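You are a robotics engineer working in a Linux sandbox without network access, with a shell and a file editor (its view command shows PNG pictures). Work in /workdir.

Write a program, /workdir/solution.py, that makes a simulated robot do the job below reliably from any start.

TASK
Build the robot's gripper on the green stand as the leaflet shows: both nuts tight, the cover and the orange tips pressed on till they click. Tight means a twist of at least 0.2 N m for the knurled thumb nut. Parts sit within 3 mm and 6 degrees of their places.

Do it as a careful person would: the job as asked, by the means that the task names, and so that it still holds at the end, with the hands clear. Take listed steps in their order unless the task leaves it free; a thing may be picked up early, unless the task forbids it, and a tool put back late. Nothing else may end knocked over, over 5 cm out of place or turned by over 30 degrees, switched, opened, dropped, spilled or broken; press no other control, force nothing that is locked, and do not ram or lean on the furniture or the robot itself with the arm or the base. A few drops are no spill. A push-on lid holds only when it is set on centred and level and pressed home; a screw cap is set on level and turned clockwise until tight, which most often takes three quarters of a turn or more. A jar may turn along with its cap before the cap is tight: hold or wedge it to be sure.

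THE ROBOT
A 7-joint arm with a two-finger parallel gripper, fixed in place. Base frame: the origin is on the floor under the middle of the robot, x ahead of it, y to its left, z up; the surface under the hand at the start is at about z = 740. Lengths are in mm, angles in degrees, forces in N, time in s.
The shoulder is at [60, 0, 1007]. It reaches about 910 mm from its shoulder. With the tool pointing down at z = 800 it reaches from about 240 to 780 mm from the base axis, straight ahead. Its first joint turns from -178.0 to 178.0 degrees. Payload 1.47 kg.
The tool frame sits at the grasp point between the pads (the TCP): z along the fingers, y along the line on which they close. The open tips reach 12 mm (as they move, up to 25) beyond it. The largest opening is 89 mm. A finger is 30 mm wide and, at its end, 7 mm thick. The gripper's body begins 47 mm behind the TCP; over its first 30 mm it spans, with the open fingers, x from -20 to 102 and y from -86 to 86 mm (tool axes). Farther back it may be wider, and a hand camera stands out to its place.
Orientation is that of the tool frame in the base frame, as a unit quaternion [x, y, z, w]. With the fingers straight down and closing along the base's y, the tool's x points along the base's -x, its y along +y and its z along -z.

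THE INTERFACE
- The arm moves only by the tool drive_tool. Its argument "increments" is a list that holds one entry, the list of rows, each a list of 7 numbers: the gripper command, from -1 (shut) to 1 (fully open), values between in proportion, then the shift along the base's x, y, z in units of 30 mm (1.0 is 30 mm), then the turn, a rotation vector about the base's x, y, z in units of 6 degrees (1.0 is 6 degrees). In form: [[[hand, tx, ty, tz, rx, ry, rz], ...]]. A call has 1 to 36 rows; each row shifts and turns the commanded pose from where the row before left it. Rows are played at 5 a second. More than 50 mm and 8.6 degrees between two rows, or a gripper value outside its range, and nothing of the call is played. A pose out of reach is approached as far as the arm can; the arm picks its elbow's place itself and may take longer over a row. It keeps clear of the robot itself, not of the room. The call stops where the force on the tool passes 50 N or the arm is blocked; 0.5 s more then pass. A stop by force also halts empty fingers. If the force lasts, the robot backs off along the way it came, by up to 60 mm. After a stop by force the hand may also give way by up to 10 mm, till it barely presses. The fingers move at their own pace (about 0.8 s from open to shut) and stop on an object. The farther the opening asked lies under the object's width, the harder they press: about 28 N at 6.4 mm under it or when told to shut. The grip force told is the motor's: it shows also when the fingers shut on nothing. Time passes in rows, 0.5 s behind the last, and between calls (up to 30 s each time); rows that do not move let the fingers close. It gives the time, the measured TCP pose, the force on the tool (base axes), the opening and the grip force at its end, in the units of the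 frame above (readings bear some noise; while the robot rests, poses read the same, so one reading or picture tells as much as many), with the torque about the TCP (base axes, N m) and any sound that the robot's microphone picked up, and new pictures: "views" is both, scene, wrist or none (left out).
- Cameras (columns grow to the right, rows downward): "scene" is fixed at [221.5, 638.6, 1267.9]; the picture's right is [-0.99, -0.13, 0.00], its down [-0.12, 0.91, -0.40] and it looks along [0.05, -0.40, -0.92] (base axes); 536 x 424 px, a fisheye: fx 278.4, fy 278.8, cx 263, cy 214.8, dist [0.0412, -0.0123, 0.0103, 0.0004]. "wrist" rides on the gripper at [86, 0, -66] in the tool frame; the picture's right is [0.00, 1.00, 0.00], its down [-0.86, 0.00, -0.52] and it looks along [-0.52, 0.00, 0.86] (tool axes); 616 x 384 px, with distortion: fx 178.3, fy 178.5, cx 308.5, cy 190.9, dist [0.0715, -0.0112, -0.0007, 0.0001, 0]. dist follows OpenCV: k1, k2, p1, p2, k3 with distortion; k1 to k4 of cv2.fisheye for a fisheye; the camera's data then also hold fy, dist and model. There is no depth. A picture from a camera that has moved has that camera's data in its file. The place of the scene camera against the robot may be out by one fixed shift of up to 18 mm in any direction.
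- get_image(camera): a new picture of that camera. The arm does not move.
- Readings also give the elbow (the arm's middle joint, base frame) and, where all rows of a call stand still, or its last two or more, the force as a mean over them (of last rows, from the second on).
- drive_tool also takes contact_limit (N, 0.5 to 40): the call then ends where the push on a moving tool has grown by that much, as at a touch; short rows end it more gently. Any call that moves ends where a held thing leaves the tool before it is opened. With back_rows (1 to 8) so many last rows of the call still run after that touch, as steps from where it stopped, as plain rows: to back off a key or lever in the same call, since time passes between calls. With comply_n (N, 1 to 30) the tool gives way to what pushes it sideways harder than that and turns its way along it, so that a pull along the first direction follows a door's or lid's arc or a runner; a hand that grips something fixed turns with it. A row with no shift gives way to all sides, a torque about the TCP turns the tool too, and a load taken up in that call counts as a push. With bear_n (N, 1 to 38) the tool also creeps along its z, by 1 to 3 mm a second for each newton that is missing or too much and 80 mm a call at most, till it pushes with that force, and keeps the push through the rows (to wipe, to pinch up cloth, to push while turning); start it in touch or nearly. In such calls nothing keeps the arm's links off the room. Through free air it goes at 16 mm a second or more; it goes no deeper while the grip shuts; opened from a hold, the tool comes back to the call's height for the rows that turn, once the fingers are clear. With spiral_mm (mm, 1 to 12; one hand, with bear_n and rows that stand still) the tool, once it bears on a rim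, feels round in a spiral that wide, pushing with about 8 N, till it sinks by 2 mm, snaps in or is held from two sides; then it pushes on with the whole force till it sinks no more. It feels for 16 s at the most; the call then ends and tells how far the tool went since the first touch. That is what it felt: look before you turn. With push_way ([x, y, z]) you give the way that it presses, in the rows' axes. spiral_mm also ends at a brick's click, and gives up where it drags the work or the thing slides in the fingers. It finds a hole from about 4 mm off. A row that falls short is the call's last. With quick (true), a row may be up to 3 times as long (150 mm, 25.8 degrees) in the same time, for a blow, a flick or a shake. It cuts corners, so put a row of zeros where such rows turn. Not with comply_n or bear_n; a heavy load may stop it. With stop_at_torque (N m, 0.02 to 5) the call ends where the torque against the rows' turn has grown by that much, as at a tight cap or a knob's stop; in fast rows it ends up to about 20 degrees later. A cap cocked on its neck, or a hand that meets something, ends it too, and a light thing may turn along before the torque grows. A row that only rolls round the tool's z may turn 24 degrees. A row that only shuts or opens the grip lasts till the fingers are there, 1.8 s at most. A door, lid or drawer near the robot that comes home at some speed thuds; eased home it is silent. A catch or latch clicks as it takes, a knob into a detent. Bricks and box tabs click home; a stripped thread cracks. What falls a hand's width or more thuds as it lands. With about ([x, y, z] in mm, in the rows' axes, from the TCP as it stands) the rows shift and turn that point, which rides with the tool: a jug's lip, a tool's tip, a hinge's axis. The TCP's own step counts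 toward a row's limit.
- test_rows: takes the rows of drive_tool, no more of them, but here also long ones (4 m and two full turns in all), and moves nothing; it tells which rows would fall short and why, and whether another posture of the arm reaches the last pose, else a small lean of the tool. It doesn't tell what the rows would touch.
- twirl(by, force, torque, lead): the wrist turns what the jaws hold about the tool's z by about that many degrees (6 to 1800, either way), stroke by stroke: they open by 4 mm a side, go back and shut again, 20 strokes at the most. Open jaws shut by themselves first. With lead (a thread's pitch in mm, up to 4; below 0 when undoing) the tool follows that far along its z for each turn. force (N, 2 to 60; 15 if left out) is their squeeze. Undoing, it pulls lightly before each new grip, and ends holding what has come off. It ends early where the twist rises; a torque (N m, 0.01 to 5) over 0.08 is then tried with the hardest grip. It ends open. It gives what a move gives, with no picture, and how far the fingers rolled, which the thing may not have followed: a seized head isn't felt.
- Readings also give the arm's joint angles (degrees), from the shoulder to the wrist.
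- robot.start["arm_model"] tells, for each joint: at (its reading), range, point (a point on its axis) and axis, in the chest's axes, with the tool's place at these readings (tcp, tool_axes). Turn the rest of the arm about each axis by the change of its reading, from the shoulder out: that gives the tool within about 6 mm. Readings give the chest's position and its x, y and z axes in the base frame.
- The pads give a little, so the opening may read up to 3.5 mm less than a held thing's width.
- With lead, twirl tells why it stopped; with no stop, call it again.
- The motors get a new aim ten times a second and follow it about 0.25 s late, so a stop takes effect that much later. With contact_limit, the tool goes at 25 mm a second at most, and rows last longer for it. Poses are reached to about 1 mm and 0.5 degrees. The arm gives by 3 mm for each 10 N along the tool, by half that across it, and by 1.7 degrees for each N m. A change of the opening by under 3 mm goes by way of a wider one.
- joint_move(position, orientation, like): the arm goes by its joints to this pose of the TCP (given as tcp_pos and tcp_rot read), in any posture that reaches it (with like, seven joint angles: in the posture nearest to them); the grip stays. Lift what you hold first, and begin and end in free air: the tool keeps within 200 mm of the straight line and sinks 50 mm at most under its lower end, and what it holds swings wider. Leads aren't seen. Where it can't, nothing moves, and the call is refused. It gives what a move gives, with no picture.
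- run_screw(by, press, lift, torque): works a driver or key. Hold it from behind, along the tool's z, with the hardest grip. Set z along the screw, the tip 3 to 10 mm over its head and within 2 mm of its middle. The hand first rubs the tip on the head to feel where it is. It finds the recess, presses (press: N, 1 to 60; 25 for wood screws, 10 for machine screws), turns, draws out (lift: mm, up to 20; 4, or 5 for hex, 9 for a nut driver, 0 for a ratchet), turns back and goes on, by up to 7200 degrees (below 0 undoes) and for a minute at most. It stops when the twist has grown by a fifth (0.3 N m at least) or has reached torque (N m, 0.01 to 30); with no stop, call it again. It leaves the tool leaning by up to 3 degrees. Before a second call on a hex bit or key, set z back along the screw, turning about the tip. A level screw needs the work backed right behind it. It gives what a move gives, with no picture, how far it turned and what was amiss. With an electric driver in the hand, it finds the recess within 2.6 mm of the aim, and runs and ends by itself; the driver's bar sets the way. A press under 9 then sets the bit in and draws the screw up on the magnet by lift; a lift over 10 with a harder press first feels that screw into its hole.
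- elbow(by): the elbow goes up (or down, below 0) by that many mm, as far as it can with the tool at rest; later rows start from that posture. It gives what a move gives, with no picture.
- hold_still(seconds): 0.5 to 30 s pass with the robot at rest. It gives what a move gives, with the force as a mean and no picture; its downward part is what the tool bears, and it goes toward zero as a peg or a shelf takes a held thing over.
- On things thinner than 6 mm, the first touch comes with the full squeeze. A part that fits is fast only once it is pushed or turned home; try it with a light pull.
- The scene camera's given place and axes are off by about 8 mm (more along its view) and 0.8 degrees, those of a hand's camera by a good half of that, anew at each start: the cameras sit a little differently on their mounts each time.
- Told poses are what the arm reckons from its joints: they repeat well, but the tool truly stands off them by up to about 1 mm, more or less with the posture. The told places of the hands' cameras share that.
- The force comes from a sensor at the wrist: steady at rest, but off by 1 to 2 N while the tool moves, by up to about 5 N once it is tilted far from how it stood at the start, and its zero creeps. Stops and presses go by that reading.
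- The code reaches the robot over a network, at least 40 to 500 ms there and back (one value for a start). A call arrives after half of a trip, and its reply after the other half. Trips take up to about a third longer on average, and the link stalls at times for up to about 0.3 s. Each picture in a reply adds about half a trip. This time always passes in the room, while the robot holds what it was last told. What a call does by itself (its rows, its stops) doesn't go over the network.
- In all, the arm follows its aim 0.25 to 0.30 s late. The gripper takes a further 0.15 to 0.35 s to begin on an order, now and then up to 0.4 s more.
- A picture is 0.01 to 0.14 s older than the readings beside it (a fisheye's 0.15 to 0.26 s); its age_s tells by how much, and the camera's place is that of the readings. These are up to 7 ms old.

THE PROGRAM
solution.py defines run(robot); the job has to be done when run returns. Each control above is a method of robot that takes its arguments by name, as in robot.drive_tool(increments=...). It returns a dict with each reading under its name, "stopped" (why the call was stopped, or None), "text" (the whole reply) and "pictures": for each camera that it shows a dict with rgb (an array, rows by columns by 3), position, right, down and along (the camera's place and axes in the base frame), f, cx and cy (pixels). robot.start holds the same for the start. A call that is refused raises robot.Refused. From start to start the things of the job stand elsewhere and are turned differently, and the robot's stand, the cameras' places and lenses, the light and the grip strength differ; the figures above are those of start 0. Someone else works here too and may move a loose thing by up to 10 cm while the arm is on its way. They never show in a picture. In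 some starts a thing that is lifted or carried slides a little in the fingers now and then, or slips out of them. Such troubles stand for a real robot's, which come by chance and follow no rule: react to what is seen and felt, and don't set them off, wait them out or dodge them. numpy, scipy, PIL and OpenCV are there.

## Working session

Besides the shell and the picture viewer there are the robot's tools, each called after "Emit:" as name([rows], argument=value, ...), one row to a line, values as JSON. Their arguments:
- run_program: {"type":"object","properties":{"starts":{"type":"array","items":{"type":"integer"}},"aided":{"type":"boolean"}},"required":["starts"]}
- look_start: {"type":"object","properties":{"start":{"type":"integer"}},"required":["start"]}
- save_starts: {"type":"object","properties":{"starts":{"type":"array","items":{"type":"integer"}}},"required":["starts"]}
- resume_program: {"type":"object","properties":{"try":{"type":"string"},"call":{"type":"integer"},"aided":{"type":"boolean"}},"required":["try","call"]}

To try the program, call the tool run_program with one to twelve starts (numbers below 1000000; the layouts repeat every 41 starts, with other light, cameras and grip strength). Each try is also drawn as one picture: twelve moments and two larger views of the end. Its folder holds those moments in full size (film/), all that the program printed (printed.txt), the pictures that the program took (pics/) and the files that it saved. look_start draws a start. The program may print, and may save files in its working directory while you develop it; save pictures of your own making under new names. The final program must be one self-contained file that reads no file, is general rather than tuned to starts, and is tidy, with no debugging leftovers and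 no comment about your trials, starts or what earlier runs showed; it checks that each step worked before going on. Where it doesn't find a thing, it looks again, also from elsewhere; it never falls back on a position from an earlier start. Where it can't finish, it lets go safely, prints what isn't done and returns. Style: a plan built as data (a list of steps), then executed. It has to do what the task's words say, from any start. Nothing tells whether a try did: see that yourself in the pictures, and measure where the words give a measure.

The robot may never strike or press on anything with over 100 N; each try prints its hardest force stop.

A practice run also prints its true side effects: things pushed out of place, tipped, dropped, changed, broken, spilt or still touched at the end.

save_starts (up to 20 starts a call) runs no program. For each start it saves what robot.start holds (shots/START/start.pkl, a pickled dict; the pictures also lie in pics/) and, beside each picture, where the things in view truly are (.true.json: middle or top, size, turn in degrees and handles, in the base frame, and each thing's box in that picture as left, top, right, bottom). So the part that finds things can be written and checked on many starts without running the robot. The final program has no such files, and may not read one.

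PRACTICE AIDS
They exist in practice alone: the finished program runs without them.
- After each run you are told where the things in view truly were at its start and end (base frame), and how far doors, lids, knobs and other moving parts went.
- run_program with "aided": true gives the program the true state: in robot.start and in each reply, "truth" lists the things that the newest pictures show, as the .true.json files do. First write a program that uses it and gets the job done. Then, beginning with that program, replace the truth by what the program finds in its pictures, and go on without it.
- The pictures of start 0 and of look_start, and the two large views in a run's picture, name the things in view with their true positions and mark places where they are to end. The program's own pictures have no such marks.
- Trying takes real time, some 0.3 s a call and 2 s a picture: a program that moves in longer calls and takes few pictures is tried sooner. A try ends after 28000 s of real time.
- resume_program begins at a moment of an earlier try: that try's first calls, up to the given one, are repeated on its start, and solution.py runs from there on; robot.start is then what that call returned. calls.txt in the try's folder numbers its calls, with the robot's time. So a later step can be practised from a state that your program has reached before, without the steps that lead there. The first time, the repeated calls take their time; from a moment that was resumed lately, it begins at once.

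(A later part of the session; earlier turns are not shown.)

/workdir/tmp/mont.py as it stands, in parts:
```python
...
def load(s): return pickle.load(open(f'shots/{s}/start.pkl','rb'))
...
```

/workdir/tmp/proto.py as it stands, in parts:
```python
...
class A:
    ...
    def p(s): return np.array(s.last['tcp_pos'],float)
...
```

```bash
cd /workdir; cut -c1-200 runs/014_start24/printed.txt | grep -v -E '^(at|lifted|opened|  off)'
```

```text
start    503.9 [488.4, -65.8, 879.9] [-0.1, -0.3, 0.0] F [-0.3, 0.2, 0.2] Tz 0.0 w 38.8 0.1 
  seen [396.7  53.5 740.   66. ] [397.  54.] 66.0
gripped  517.9 [396.8, 53.9, 767.8] [0.1, 0.2, -0.3] F [-0.1, 0.0, 0.8] Tz 0.0 w 20.1 27.7 
above    524.4 [488.5, 18.3, 847.4] [0.1, 0.2, -0.3] F [-0.7, 0.5, 0.4] Tz -0.01 w 20.1 27.4 
   T brass pinion [489.0, 18.0, 826.0] 66.0 0 [820.0, 833.0]
lower    528.8 [488.5, 18.6, 823.8] [0.1, 0.2, -0.3] F [-0.5, -0.1, 1.2] Tz 0.0 w 20.1 27.5 stopped in row 14: the force on the tool changed by as much as was asked; the commanded pose now lies on the
    foot [0.1, 0.2, 56.0]
bear4    530.6 [488.7, 18.7, 823.8] [-0.0, 0.2, -0.3] F [-1.5, -0.2, 3.3] Tz 0.0 w 20.1 27.9 
    foot [0.3, 0.2, 56.0]
   T brass pinion [489.0, 19.0, 803.0] 66.0 0 [796.0, 809.0]
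  seen [395.7 -63.1 740.   79.8] [395.70068462 -62.71134731] 80.0
gripped  547.3 [396.2, -62.1, 787.2] [-0.1, -0.1, -0.1] F [0.2, 0.1, 1.0] Tz 0.0 w 20.1 27.9 
above    554.2 [488.5, -16.6, 862.2] [-0.3, -0.2, -0.4] F [0.0, 0.1, -1.8] Tz 0.0 w 20.1 27.6 
   T brass pinion [489.0, 19.0, 803.0] 66.0 0 [796.0, 809.0]
   T toothed steel jaw [489.0, 2.0, 837.0] 90.0 0 [815.0, 859.0]
   T toothed steel jaw [553.0, -146.0, 762.0] 14.0 0 [740.0, 783.0]
lower    558.2 [488.6, -16.2, 843.2] [-0.3, -0.2, -0.4] F [0.0, 0.3, -1.5] Tz 0.0 w 20.1 28.5 stopped in row 12: the force on the tool changed by as much as was asked; the commanded pose now lies on t
    foot [0.5, -35.9, 56.0]
bear6    560.0 [489.1, -16.4, 843.0] [-0.1, -0.1, -0.4] F [-1.4, -0.7, 4.0] Tz 0.01 w 20.1 28.2 
    foot [0.9, -35.9, 55.8]
   T brass pinion [489.0, 19.0, 803.0] 66.0 0 [796.0, 809.0]
   T toothed steel jaw [489.0, 2.0, 818.0] 90.0 0 [796.0, 839.0]
   T toothed steel jaw [553.0, -146.0, 762.0] 14.0 0 [740.0, 783.0]
  seen [ 533.7 -150.4  740.    13.5] [ 534.5643812  -150.59651602] 14.0
gripped  576.3 [533.8, -150.1, 786.2] [-0.0, 0.1, -0.0] F [-0.2, 0.2, 0.6] Tz 0.01 w 20.1 28.0 
above    586.3 [488.4, 54.5, 861.3] [0.2, 0.1, -0.2] F [-0.1, 0.0, -1.6] Tz -0.01 w 20.1 28.3 
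   T brass pinion [489.0, 19.0, 803.0] 66.0 0 [796.0, 809.0]
   T toothed steel jaw [489.0, 2.0, 818.0] 90.0 0 [796.0, 839.0]
   T toothed steel jaw [488.0, 35.0, 837.0] -90.0 0 [815.0, 859.0]
lower    590.2 [488.9, 55.3, 842.5] [0.2, 0.1, -0.2] F [0.7, 0.3, -1.8] Tz -0.01 w 20.1 27.7 stopped in row 12: the force on the tool changed by as much as was asked; the commanded pose now lies on th
    foot [0.6, 37.1, 56.3]
bear6    592.0 [489.4, 55.0, 842.4] [0.2, 0.0, -0.2] F [0.8, 1.1, 3.1] Tz 0.0 w 20.1 27.9 
    foot [1.1, 36.7, 56.2]
   T brass pinion [489.0, 19.0, 803.0] 66.0 0 [796.0, 809.0]
   T toothed steel jaw [489.0, 2.0, 818.0] 90.0 0 [796.0, 839.0]
   T toothed steel jaw [490.0, 35.0, 818.0] -90.0 0 [796.0, 839.0]
  seen [ 439.8 -278.9  752.   -91. ] [ 440. -278.] -91.0
gripped  610.3 [440.1, -279.1, 774.9] [-0.2, 0.2, 0.0] F [-0.2, -0.2, 0.6] Tz 0.0 w 56.1 27.6 
!!       613.7 [439.5, -279.4, 899.8] [-0.2, -0.3, 0.0] F [0.0, 0.0, 0.3] Tz 0.0 w 0.0 15.8 stopped in row 6: the held thing left the tool; the commanded pose is now the measured one
above    617.5 [488.2, 18.4, 866.1] [-0.2, -0.2, -0.1] F [0.0, -0.2, 0.5] Tz 0.0 w 0.0 15.9 
lower    621.0 [488.3, 18.5, 841.2] [-0.2, -0.2, -0.1] F [-0.2, -0.1, 1.4] Tz 0.0 w 0.0 15.2 stopped in row 14: the force on the tool changed by as much as was asked; the commanded pose now lies on th
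    foot [0.1, 0.2, 78.3]
down     621.8 [488.4, 18.5, 841.2] [-0.2, -0.3, -0.1] F [-0.2, -0.2, 3.0] Tz 0.0 w 0.0 22.2 
[0.3, 0.2, 78.3]
down     622.6 [488.4, 18.5, 841.2] [-0.2, -0.3, -0.1] F [-1.4, -0.8, 5.1] Tz 0.0 w 0.0 21.7 
[0.3, 0.2, 78.3]
down     623.4 [488.4, 18.5, 841.2] [-0.2, -0.3, -0.1] F [-2.4, -1.1, 7.5] Tz 0.0 w 0.0 22.3 
[0.3, 0.2, 78.3]
down     624.1 [488.4, 18.5, 841.1] [-0.2, -0.3, -0.1] F [-3.2, -1.4, 9.9] Tz 0.01 w 0.0 21.8 
[0.3, 0.2, 78.2]
down     624.9 [488.4, 18.5, 841.1] [-0.2, -0.3, -0.1] F [-4.3, -1.9, 12.1] Tz -0.01 w 0.0 22.4 
[0.3, 0.2, 78.2]
down     625.7 [488.4, 18.5, 841.1] [-0.2, -0.3, -0.1] F [-5.2, -2.3, 14.6] Tz 0.0 w 0.0 22.6 
[0.3, 0.2, 78.2]
down     626.5 [488.4, 18.6, 841.1] [-0.2, -0.3, -0.1] F [-6.1, -2.5, 17.0] Tz -0.01 w 0.0 21.8 
[0.3, 0.3, 78.2]
down     627.3 [488.4, 18.6, 841.1] [-0.2, -0.3, -0.1] F [-7.1, -2.9, 19.2] Tz 0.0 w 0.0 21.9 
[0.3, 0.3, 78.2]
   T toothed steel jaw [489.0, 2.0, 818.0] 90.0 0 [796.0, 839.0]
   T toothed steel jaw [490.0, 35.0, 818.0] -90.0 0 [796.0, 839.0]
   T blue gripper cover [490.0, -275.0, 753.0] -86.0 19 [740.0, 766.0]
  seen [ 332.1 -297.8  740.   -79.6] [ 333. -298.] -79.0
gripped  642.9 [332.1, -297.3, 786.7] [-0.1, -0.2, 0.3] F [-0.1, 0.0, 0.8] Tz 0.0 w 30.1 27.7 
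above    650.8 [488.0, 54.7, 890.0] [-0.4, -0.4, -0.1] F [-0.1, 0.0, -0.2] Tz 0.0 w 30.1 27.6 
   T aluminium gripper finger [488.0, 54.0, 874.0] -90.0 0 [843.0, 906.0]
   T aluminium gripper finger [623.0, -300.0, 771.0] -57.0 0 [740.0, 802.0]
lower    655.0 [488.8, 54.3, 868.1] [-0.4, -0.4, -0.0] F [-0.1, -0.2, 1.0] Tz 0.0 w 30.1 27.2 stopped in row 13: the force on the tool changed by as much as was asked; the commanded pose now lies on t
    foot [0.9, 35.2, 81.4]
bear8    656.8 [488.8, 54.3, 868.0] [-0.4, -0.6, -0.0] F [-0.6, -0.2, 6.8] Tz 0.0 w 30.1 27.8 
    foot [1.0, 35.2, 81.3]
   T toothed steel jaw [489.0, 2.0, 818.0] 90.0 0 [796.0, 839.0]
   T aluminium gripper finger [489.0, 54.0, 852.0] -90.0 0 [821.0, 883.0]
   T toothed steel jaw [489.0, 35.0, 818.0] -90.0 0 [796.0, 839.0]
   T aluminium gripper finger [623.0, -300.0, 771.0] -57.0 0 [740.0, 802.0]
  seen [ 622.3 -300.   740.   -57.3] [ 623. -300.] -57.0
gripped  674.8 [622.8, -299.9, 786.6] [-0.2, -0.3, 0.0] F [-0.2, 0.1, 1.0] Tz 0.0 w 30.1 28.2 
above    688.9 [488.0, -17.3, 889.6] [0.1, 0.2, 0.2] F [-0.1, 0.2, 0.0] Tz -0.01 w 30.1 28.1 
   T aluminium gripper finger [489.0, 54.0, 852.0] -90.0 0 [821.0, 883.0]
   T aluminium gripper finger [488.0, -17.0, 874.0] 90.0 0 [843.0, 905.0]
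lower    693.1 [488.2, -17.9, 868.2] [0.1, 0.2, 0.1] F [0.7, -0.2, 0.6] Tz -0.02 w 30.1 27.9 stopped in row 13: the force on the tool changed by as much as was asked; the commanded pose now lies on th
    foot [-0.3, -36.8, 81.6]
bear8    694.9 [489.0, -17.3, 868.2] [0.1, 0.2, 0.1] F [-2.2, -0.2, 9.5] Tz 0.0 w 30.1 28.1 
    foot [0.5, -36.2, 81.6]
   T toothed steel jaw [489.0, 2.0, 818.0] 90.0 0 [796.0, 839.0]
   T aluminium gripper finger [489.0, 54.0, 852.0] -90.0 0 [821.0, 883.0]
   T toothed steel jaw [489.0, 35.0, 818.0] -90.0 0 [796.0, 839.0]
   T aluminium gripper finger [489.0, -17.0, 852.0] 90.0 0 [821.0, 883.0]
  seen [ 524.8 -160.4  740.   178.6] [ 526. -160.] 178.0
  seen [ 525.1 -160.   740.   176.6] [ 526. -160.] 178.0
gripped  717.3 [525.5, -160.5, 770.1] [-0.1, 0.1, 0.2] F [-0.2, 0.2, 0.7] Tz -0.01 w 30.1 27.6 
above    728.4 [487.6, 49.7, 913.2] [-0.4, -0.2, -0.0] F [-0.2, 0.2, 1.1] Tz 0.0 w 30.1 27.3 
   T orange grip tip [488.0, 49.0, 893.0] -90.0 2 [882.0, 905.0]
   T orange grip tip [373.0, -175.0, 751.0] -32.0 0 [740.0, 762.0]
lower    730.6 [488.4, 49.5, 912.4] [-0.4, -0.2, -0.1] F [-0.2, 0.2, 1.6] Tz 0.0 w 30.1 27.9 stopped in row 3: the force on the tool changed by as much as was asked; the commanded pose now lies on the
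    foot [0.3, 30.4, 142.3]
down     731.4 [488.5, 49.4, 912.3] [-0.4, -0.2, -0.1] F [-0.4, -0.1, 3.5] Tz 0.01 w 30.1 27.6 
[0.4, 30.3, 142.2]
down     732.2 [488.6, 48.8, 910.8] [-0.4, -0.2, -0.1] F [0.6, -0.2, 2.7] Tz 0.0 w 30.1 28.5 
[0.5, 29.7, 140.7]
down     733.0 [488.6, 48.9, 910.5] [-0.4, -0.2, -0.1] F [0.3, -0.2, 3.5] Tz 0.0 w 30.1 28.0 
[0.5, 29.8, 140.4]
down     733.7 [488.6, 48.9, 909.6] [-0.4, -0.2, -0.1] F [-0.1, -0.5, 4.5] Tz 0.0 w 30.1 27.7 
[0.5, 29.8, 139.5]
down     734.5 [488.7, 48.9, 909.2] [-0.4, -0.2, -0.1] F [-0.6, -0.5, 5.3] Tz 0.0 w 30.1 27.3 
[0.6, 29.8, 139.1]
down     735.3 [488.6, 49.0, 907.4] [-0.4, -0.2, -0.1] F [-0.2, -0.4, 3.9] Tz 0.0 w 30.1 28.1 
[0.5, 29.9, 137.3]
down     736.1 [488.9, 49.0, 906.6] [-0.4, -0.2, -0.1] F [-0.4, -0.5, 5.1] Tz 0.0 w 30.1 28.0 
[0.8, 29.9, 136.5]
down     736.9 [488.9, 49.1, 906.4] [-0.4, -0.2, -0.1] F [-0.5, -0.6, 5.6] Tz 0.0 w 30.1 27.8 
[0.8, 30.0, 136.3]
down     737.7 [489.0, 49.0, 905.8] [-0.4, -0.2, -0.1] F [-1.1, -0.9, 6.9] Tz 0.0 w 30.1 27.5 
[0.9, 29.9, 135.7]
down     738.5 [489.1, 49.1, 905.6] [-0.4, -0.2, -0.1] F [-1.1, -1.0, 7.5] Tz 0.0 w 30.1 27.6 
[1.0, 30.0, 135.5]
   T orange grip tip [489.0, 49.0, 886.0] -90.0 2 [874.0, 897.0]
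   T orange grip tip [373.0, -175.0, 751.0] -32.0 0 [740.0, 762.0]
touch    747.3 [488.1, 48.8, 920.1] [-0.4, -0.2, -0.2] F [-0.2, 0.3, 1.0] Tz 0.0 w 0.0 22.4 stopped in row 3: the force on the tool changed by as much as was asked; the commanded pose now lies on the 
push     748.1 [488.4, 48.9, 919.9] [-0.4, -0.2, -0.2] F [-0.8, -0.1, 4.2] Tz 0.0 w 0.0 22.5 
     tipz 155.7
push     748.9 [488.9, 48.7, 920.0] [-0.4, -0.2, -0.2] F [-1.6, -0.8, 6.9] Tz 0.0 w 0.0 22.6 
     tipz 155.8
push     749.6 [488.8, 48.6, 919.9] [-0.2, -0.4, -0.2] F [-1.3, -0.6, 10.4] Tz 0.0 w 0.0 22.7 
     tipz 155.7
push     750.4 [488.6, 48.6, 917.1] [-0.2, -0.4, -0.2] F [-1.3, -0.3, 9.1] Tz 0.0 w 0.0 22.3 
     tipz 152.9
!!       751.2 [488.6, 48.5, 915.7] [-0.2, -0.4, -0.2] F [-1.7, -0.5, 10.8] Tz 0.0 w 0.0 22.8 heard: snap
push     751.2 [488.6, 48.5, 915.7] [-0.2, -0.4, -0.2] F [-1.7, -0.5, 10.8] Tz 0.0 w 0.0 22.8 heard: snap
     tipz 151.5
push     752.0 [488.9, 48.6, 915.6] [-0.3, -0.5, -0.2] F [-2.4, -1.0, 14.4] Tz 0.0 w 0.0 23.1 
     tipz 151.4
push     752.8 [489.6, 49.0, 915.6] [-0.3, -0.5, -0.2] F [-3.7, -2.0, 18.2] Tz 0.0 w 0.0 23.4 
     tipz 151.4
push     753.6 [489.7, 48.9, 915.6] [-0.2, -0.6, -0.1] F [-4.1, -2.0, 21.8] Tz 0.0 w 0.0 23.2 
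     tipz 151.4
   T orange grip tip [490.0, 48.0, 880.0] -90.0 0 [869.0, 891.0]
   T orange grip tip [373.0, -175.0, 751.0] -32.0 0 [740.0, 762.0]
  seen [ 372.7 -175.3  740.   -31.5] [ 373. -175.] -32.0
gripped  770.2 [372.6, -175.6, 770.8] [-0.1, 0.4, 0.2] F [-0.2, 0.3, 1.2] Tz -0.01 w 30.1 28.3 
above    779.8 [488.4, -11.5, 913.6] [-0.1, -0.2, -0.0] F [-0.2, 0.0, 1.1] Tz 0.0 w 30.1 28.3 
   T orange grip tip [490.0, 48.0, 880.0] -90.0 0 [869.0, 891.0]
   T orange grip tip [488.0, -11.0, 894.0] 90.0 0 [883.0, 905.0]
lower    782.3 [488.6, -11.6, 909.1] [-0.1, -0.1, -0.0] F [-0.3, 0.0, 0.1] Tz -0.01 w 30.1 28.2 stopped in row 5: the force on the tool changed by as much as was asked; the commanded pose now lies on 
    foot [0.4, -30.1, 138.3]
bear8    784.1 [488.9, -11.4, 905.3] [-0.1, -0.4, -0.0] F [-0.6, -0.2, 6.9] Tz 0.0 w 30.1 28.1 
    foot [0.8, -29.9, 134.5]
   T orange grip tip [490.0, 48.0, 880.0] -90.0 0 [869.0, 891.0]
   T orange grip tip [489.0, -12.0, 885.0] 90.0 1 [874.0, 897.0]
   T brass pinion [489.0, 19.0, 803.0] 66.0 0 [796.0, 809.0]
   T toothed steel jaw [489.0, 2.0, 818.0] 90.0 0 [796.0, 839.0]
   T aluminium gripper finger [490.0, 54.0, 852.0] -90.0 0 [821.0, 883.0]
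   T toothed steel jaw [490.0, 35.0, 818.0] -90.0 0 [796.0, 839.0]
   T aluminium gripper finger [489.0, -17.0, 852.0] 90.0 0 [821.0, 883.0]
   T blue gripper cover [490.0, -275.0, 753.0] -86.0 19 [740.0, 766.0]
   T orange grip tip [490.0, 48.0, 880.0] -90.0 0 [869.0, 891.0]
   T orange grip tip [489.0, -12.0, 885.0] 90.0 1 [874.0, 897.0]
```

View /workdir/runs/014_start24/film.png

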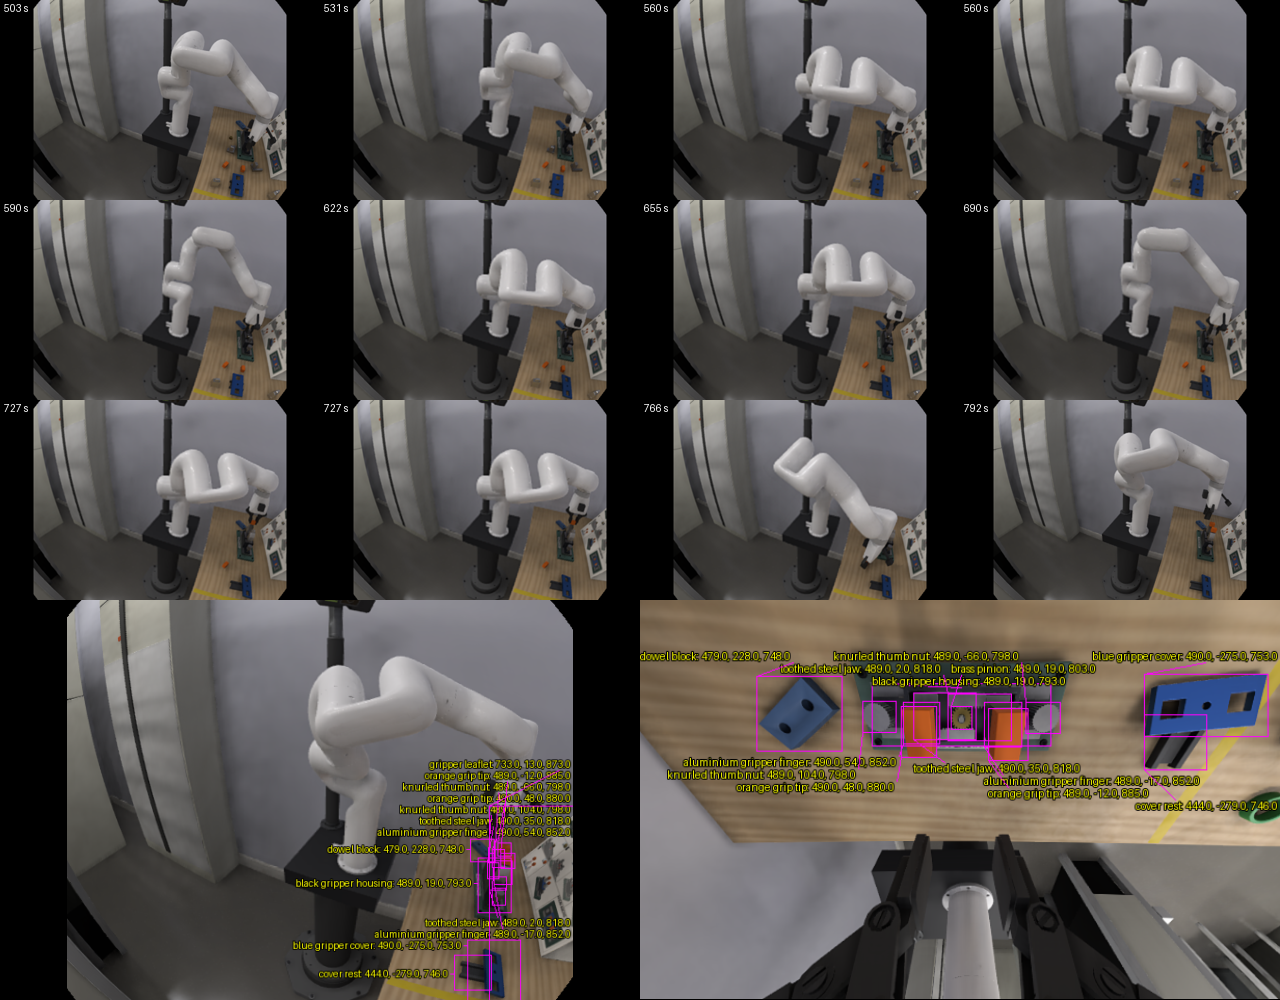

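View /workdir/tmp/leafA.png

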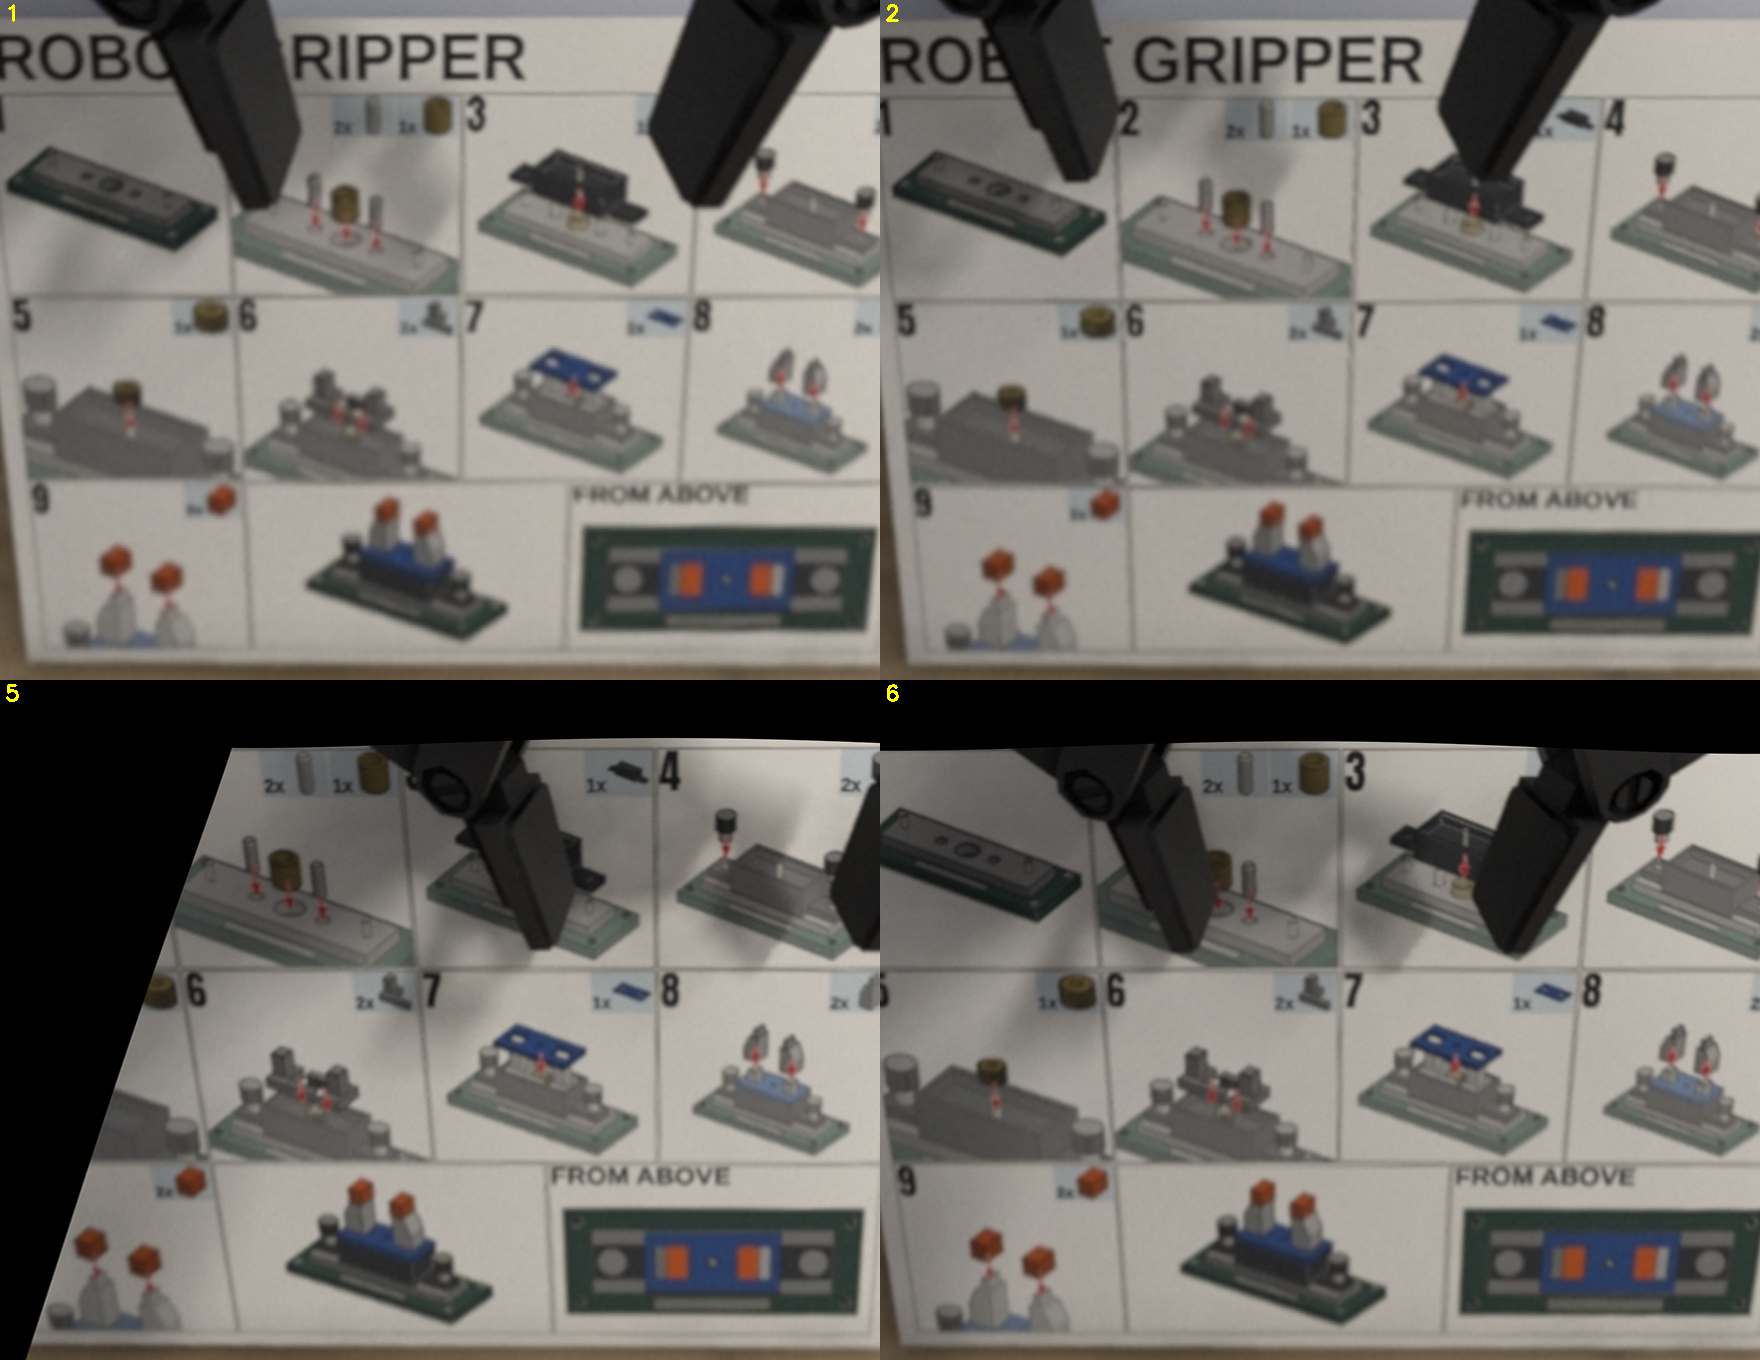

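```bash
cd /workdir; cat > tmp/mont2.py <<'EOF'
import cv2,pickle,numpy as np
for k in range(2):
    ims=[]
    for s in range(20*k,20*k+20):
        d=pickle.load(open(f'shots/{s}/start.pkl','rb')); im=d['pictures']['wrist']['rgb'][:,:,::-1].copy()
        im=cv2.resize(im,(462,288),interpolation=cv2.INTER_AREA); cv2.putText(im,f"{s} {np.round(d['tcp_pos']).astype(int).tolist()}",(4,282),0,0.5,(0,255,255),1); ims.append(im)
    cv2.imwrite(f'tmp/m_wrist{k}.png',np.vstack([np.hstack(ims[i:i+4]) for i in range(0,20,4)]))
EOF
python tmp/mont2.py; cat tmp/lay.py | head -40
```

```text
import json, numpy as np, pickle, cv2
col={'brass centring ring':(0,180,180),'steel dowel pin':(255,255,255),'black gripper housing':(60,60,60),'brass pinion':(0,255,255),'toothed steel jaw':(200,200,200),'aluminium gripper finger':(255,200,200),'blue gripper cover':(255,0,0),'knurled thumb nut':(255,0,255),'orange grip tip':(0,120,255)}
S=0.3
M=np.full((5*360,8*260,3),110,np.uint8)
for s in range(40):
    T=json.load(open(f'shots/{s}/pics/000_scene.true.json'))['things']
    d=pickle.load(open(f'shots/{s}/start.pkl','rb'))
    im=np.full((360,260,3),110,np.uint8)
    P=lambda x,y:(int((x+100)*S),int((800-y)*S))
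    cv2.circle(im,P(60,0),6,(0,0,0),-1)
    cv2.drawMarker(im,P(*d['tcp_pos'][:2]),(0,0,255))
    for t in T:
        c=np.array(t['centre'][:2]);a=np.radians(t['yaw']);R=np.array([[np.cos(a),-np.sin(a)],[np.sin(a),np.cos(a)]])
        pts=[P(*(c+R@(np.array(t['size'][:2])/2*k))) for k in ((1,1),(1,-1),(-1,-1),(-1,1))]
        cv2.polylines(im,[np.array(pts)],True,col.get(t['name'],(0,255,0)),1)
    cv2.putText(im,str(s),(5,20),0,0.6,(255,255,0),2); cv2.rectangle(im,(0,0),(259,359),(0,0,0))
    M[s//8*360:s//8*360+360,s%8*260:s%8*260+260]=im
    r=[np.hypot(t['centre'][0]-60,t['centre'][1]) for t in T if t['name'] in col]
    print(s,round(min(r)),round(max(r)),end=' | ')
cv2.imwrite('tmp/lay.png',M)
```

View /workdir/tmp/m_wrist0.png

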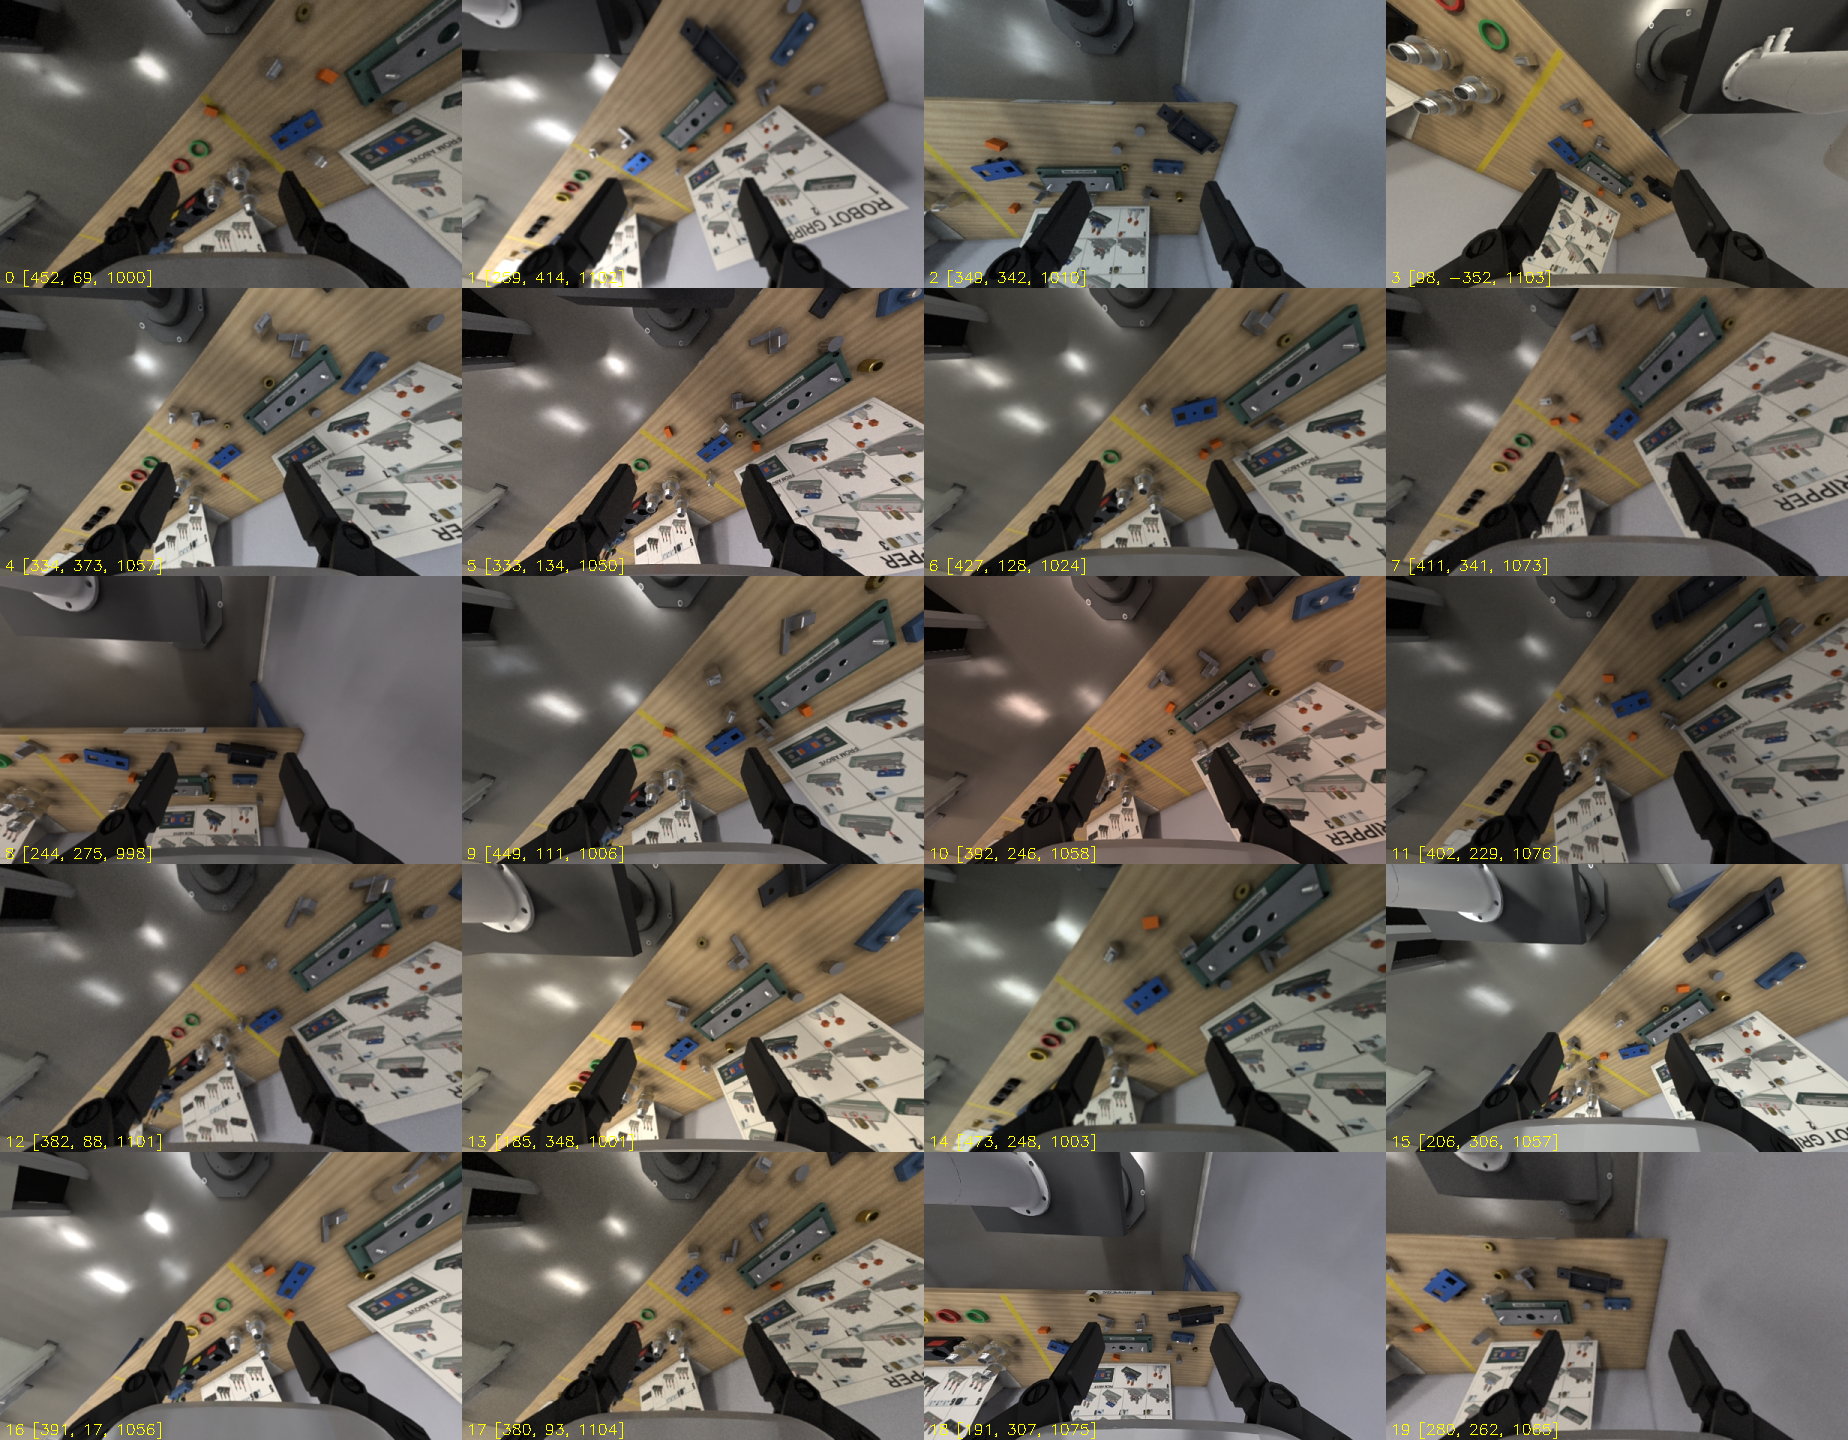

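View /workdir/tmp/m_wrist1.png

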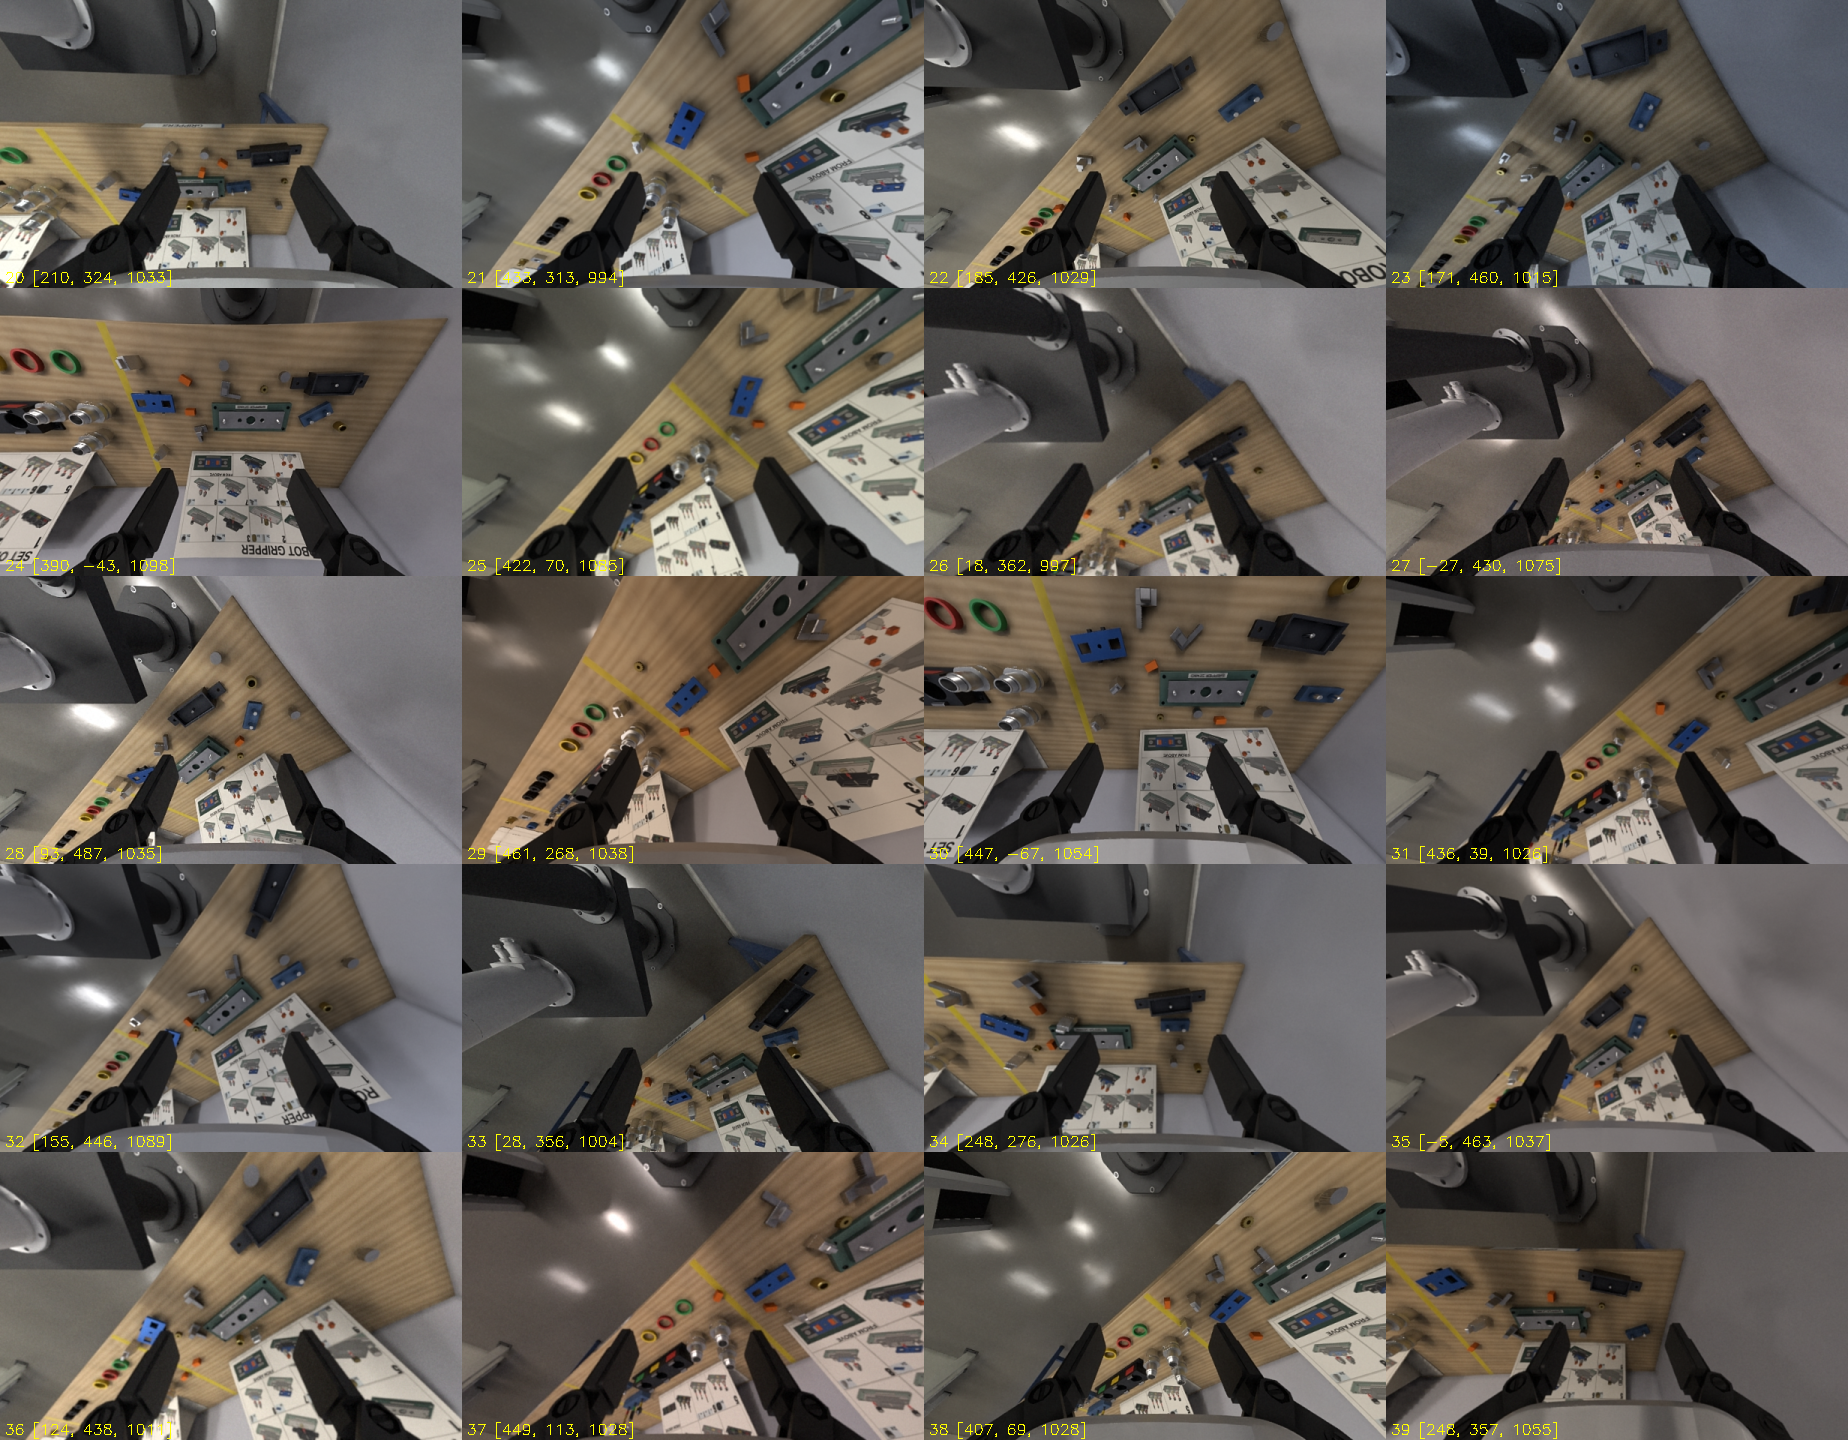

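```bash
cd /workdir; cat > tmp/lay2.py <<'EOF'
import json, numpy as np, pickle, cv2
ALL={}
col={'brass centring ring':(0,180,180),'steel dowel pin':(255,255,255),'black gripper housing':(0,0,0),'brass pinion':(0,255,255),'toothed steel jaw':(200,200,200),'aluminium gripper finger':(255,200,200),'blue gripper cover':(255,0,0),'knurled thumb nut':(255,0,255),'orange grip tip':(0,120,255)}
im=np.full((900,1500,3),110,np.uint8)
for s in range(40):
    T=[]
    for c in ('scene','wrist'):
        for t in json.load(open(f'shots/{s}/pics/000_{c}.true.json'))['things']:
            if not any(t['name']==q['name'] and t['centre']==q['centre'] for q in T): T.append(t)
    d=pickle.load(open(f'shots/{s}/start.pkl','rb')); ALL[s]=dict(tcp=d['tcp_pos'],T=T)
    L=[t for t in T if t['name']=='gripper leaflet']
    w=d['pictures']['wrist']; tool=np.array(d['tcp_pos']); 
    if not L: print(s,'no leaflet'); continue
    L=L[0]; a=np.radians(L['yaw']+90); R=np.array([[np.cos(a),-np.sin(a)],[np.sin(a),np.cos(a)]]); c=np.array(L['centre'][:2])
    f=lambda p:(np.array(p[:2])-c)@R
    print(s,L['centre'],L['yaw']+90,L['size'],'shoulder',f([60,0]).round(),d['chest position'],'n',sum(t['name'] in col for t in T),'cam',np.round(np.array(w['position'])-tool),np.round(w['along'],2),round(w['f']),w['rgb'].shape,np.round(w['dist'],3))
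    P=lambda q:(int(600-q[1]),int(150-q[0]))
    for t in T:
        b=np.radians(t['yaw']);Q=np.array([[np.cos(b),-np.sin(b)],[np.sin(b),np.cos(b)]])
        pts=[P(f(np.array(t['centre'][:2])+Q@(np.array(t['size'][:2])/2*k))) for k in ((1,1),(1,-1),(-1,-1),(-1,1))]
        cv2.polylines(im,[np.array(pts)],True,col.get(t['name'],(0,255,0)),1)
    cv2.circle(im,P(f([60,0])),4,(0,0,255),-1); cv2.drawMarker(im,P(f(tool)),(0,0,255),markerSize=8)
cv2.imwrite('tmp/lay.png',im); pickle.dump(ALL,open('tmp/all.pkl','wb'))
EOF
python tmp/lay2.py
```

```text
0 no leaflet
1 [505.0, 602.0, 873.0] 45.0 [420.0, 193.0, 265.0] shoulder [-740. -111.] [-0.0, 0.0, 1006.9] n 14 cam [-87.   0.  66.] [ 0.52  0.   -0.86] 178 (384, 616, 3) [ 0.072 -0.011 -0.001  0.     0.   ]
2 no leaflet
3 no leaflet
4 no leaflet
5 no leaflet
6 no leaflet
7 [526.0, 614.0, 873.0] 46.0 [420.0, 193.0, 265.0] shoulder [-765.  -91.] [-0.0, 0.1, 1006.9] n 12 cam [-87.  -0.  66.] [ 0.52 -0.   -0.86] 178 (384, 616, 3) [ 0.072 -0.011 -0.001  0.     0.   ]
8 no leaflet
9 no leaflet
10 no leaflet
11 no leaflet
12 no leaflet
13 [469.0, 637.0, 873.0] 45.0 [420.0, 193.0, 265.0] shoulder [-740. -161.] [-0.1, -0.0, 1007.0] n 14 cam [-86.   0.  66.] [ 0.52 -0.   -0.86] 178 (384, 616, 3) [ 0.072 -0.011 -0.001  0.     0.   ]
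14 [575.0, 602.0, 873.0] 45.0 [420.0, 193.0, 265.0] shoulder [-790.  -62.] [-0.1, -0.0, 1007.2] n 12 cam [-86.  -0.  67.] [ 0.52  0.   -0.85] 178 (384, 616, 3) [ 0.072 -0.011 -0.001  0.     0.   ]
15 no leaflet
16 no leaflet
17 no leaflet
18 no leaflet
19 no leaflet
20 no leaflet
21 no leaflet
22 [507.0, 655.0, 873.0] 45.0 [420.0, 193.0, 265.0] shoulder [-779. -147.] [0.1, -0.0, 1006.7] n 14 cam [-86.  -0.  66.] [ 0.52  0.   -0.86] 178 (384, 616, 3) [ 0.072 -0.011 -0.001  0.     0.   ]
23 [561.0, 530.0, 873.0] 43.0 [420.0, 193.0, 265.0] shoulder [-728.  -46.] [-0.0, -0.2, 1007.0] n 14 cam [-87.   0.  67.] [ 0.52 -0.   -0.86] 178 (384, 616, 3) [ 0.072 -0.011 -0.001  0.     0.   ]
24 [733.0, 13.0, 873.0] -1.0 [420.0, 193.0, 265.0] shoulder [-673.  -25.] [0.2, -0.0, 1007.0] n 14 cam [-87.   0.  67.] [ 0.52 -0.   -0.86] 178 (384, 616, 3) [ 0.072 -0.011 -0.001  0.     0.   ]
25 no leaflet
26 no leaflet
27 no leaflet
28 no leaflet
29 no leaflet
30 [724.0, 94.0, 873.0] 2.0 [420.0, 193.0, 265.0] shoulder [-667.  -71.] [-0.1, 0.1, 1007.1] n 14 cam [-87.   0.  66.] [ 0.52 -0.   -0.85] 178 (384, 616, 3) [ 0.072 -0.011 -0.001  0.     0.   ]
31 no leaflet
32 [479.0, 577.0, 873.0] 45.0 [420.0, 193.0, 265.0] shoulder [-704. -112.] [0.0, -0.0, 1007.0] n 14 cam [-86.   0.  66.] [ 0.52 -0.   -0.86] 178 (384, 616, 3) [ 0.072 -0.011 -0.001  0.     0.   ]
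33 no leaflet
34 no leaflet
35 no leaflet
36 [469.0, 637.0, 873.0] 45.0 [420.0, 193.0, 265.0] shoulder [-740. -161.] [0.1, -0.1, 1006.9] n 14 cam [-87.   0.  66.] [ 0.52 -0.   -0.86] 178 (384, 616, 3) [ 0.072 -0.011 -0.001  0.     0.   ]
37 no leaflet
38 no leaflet
39 no leaflet
```

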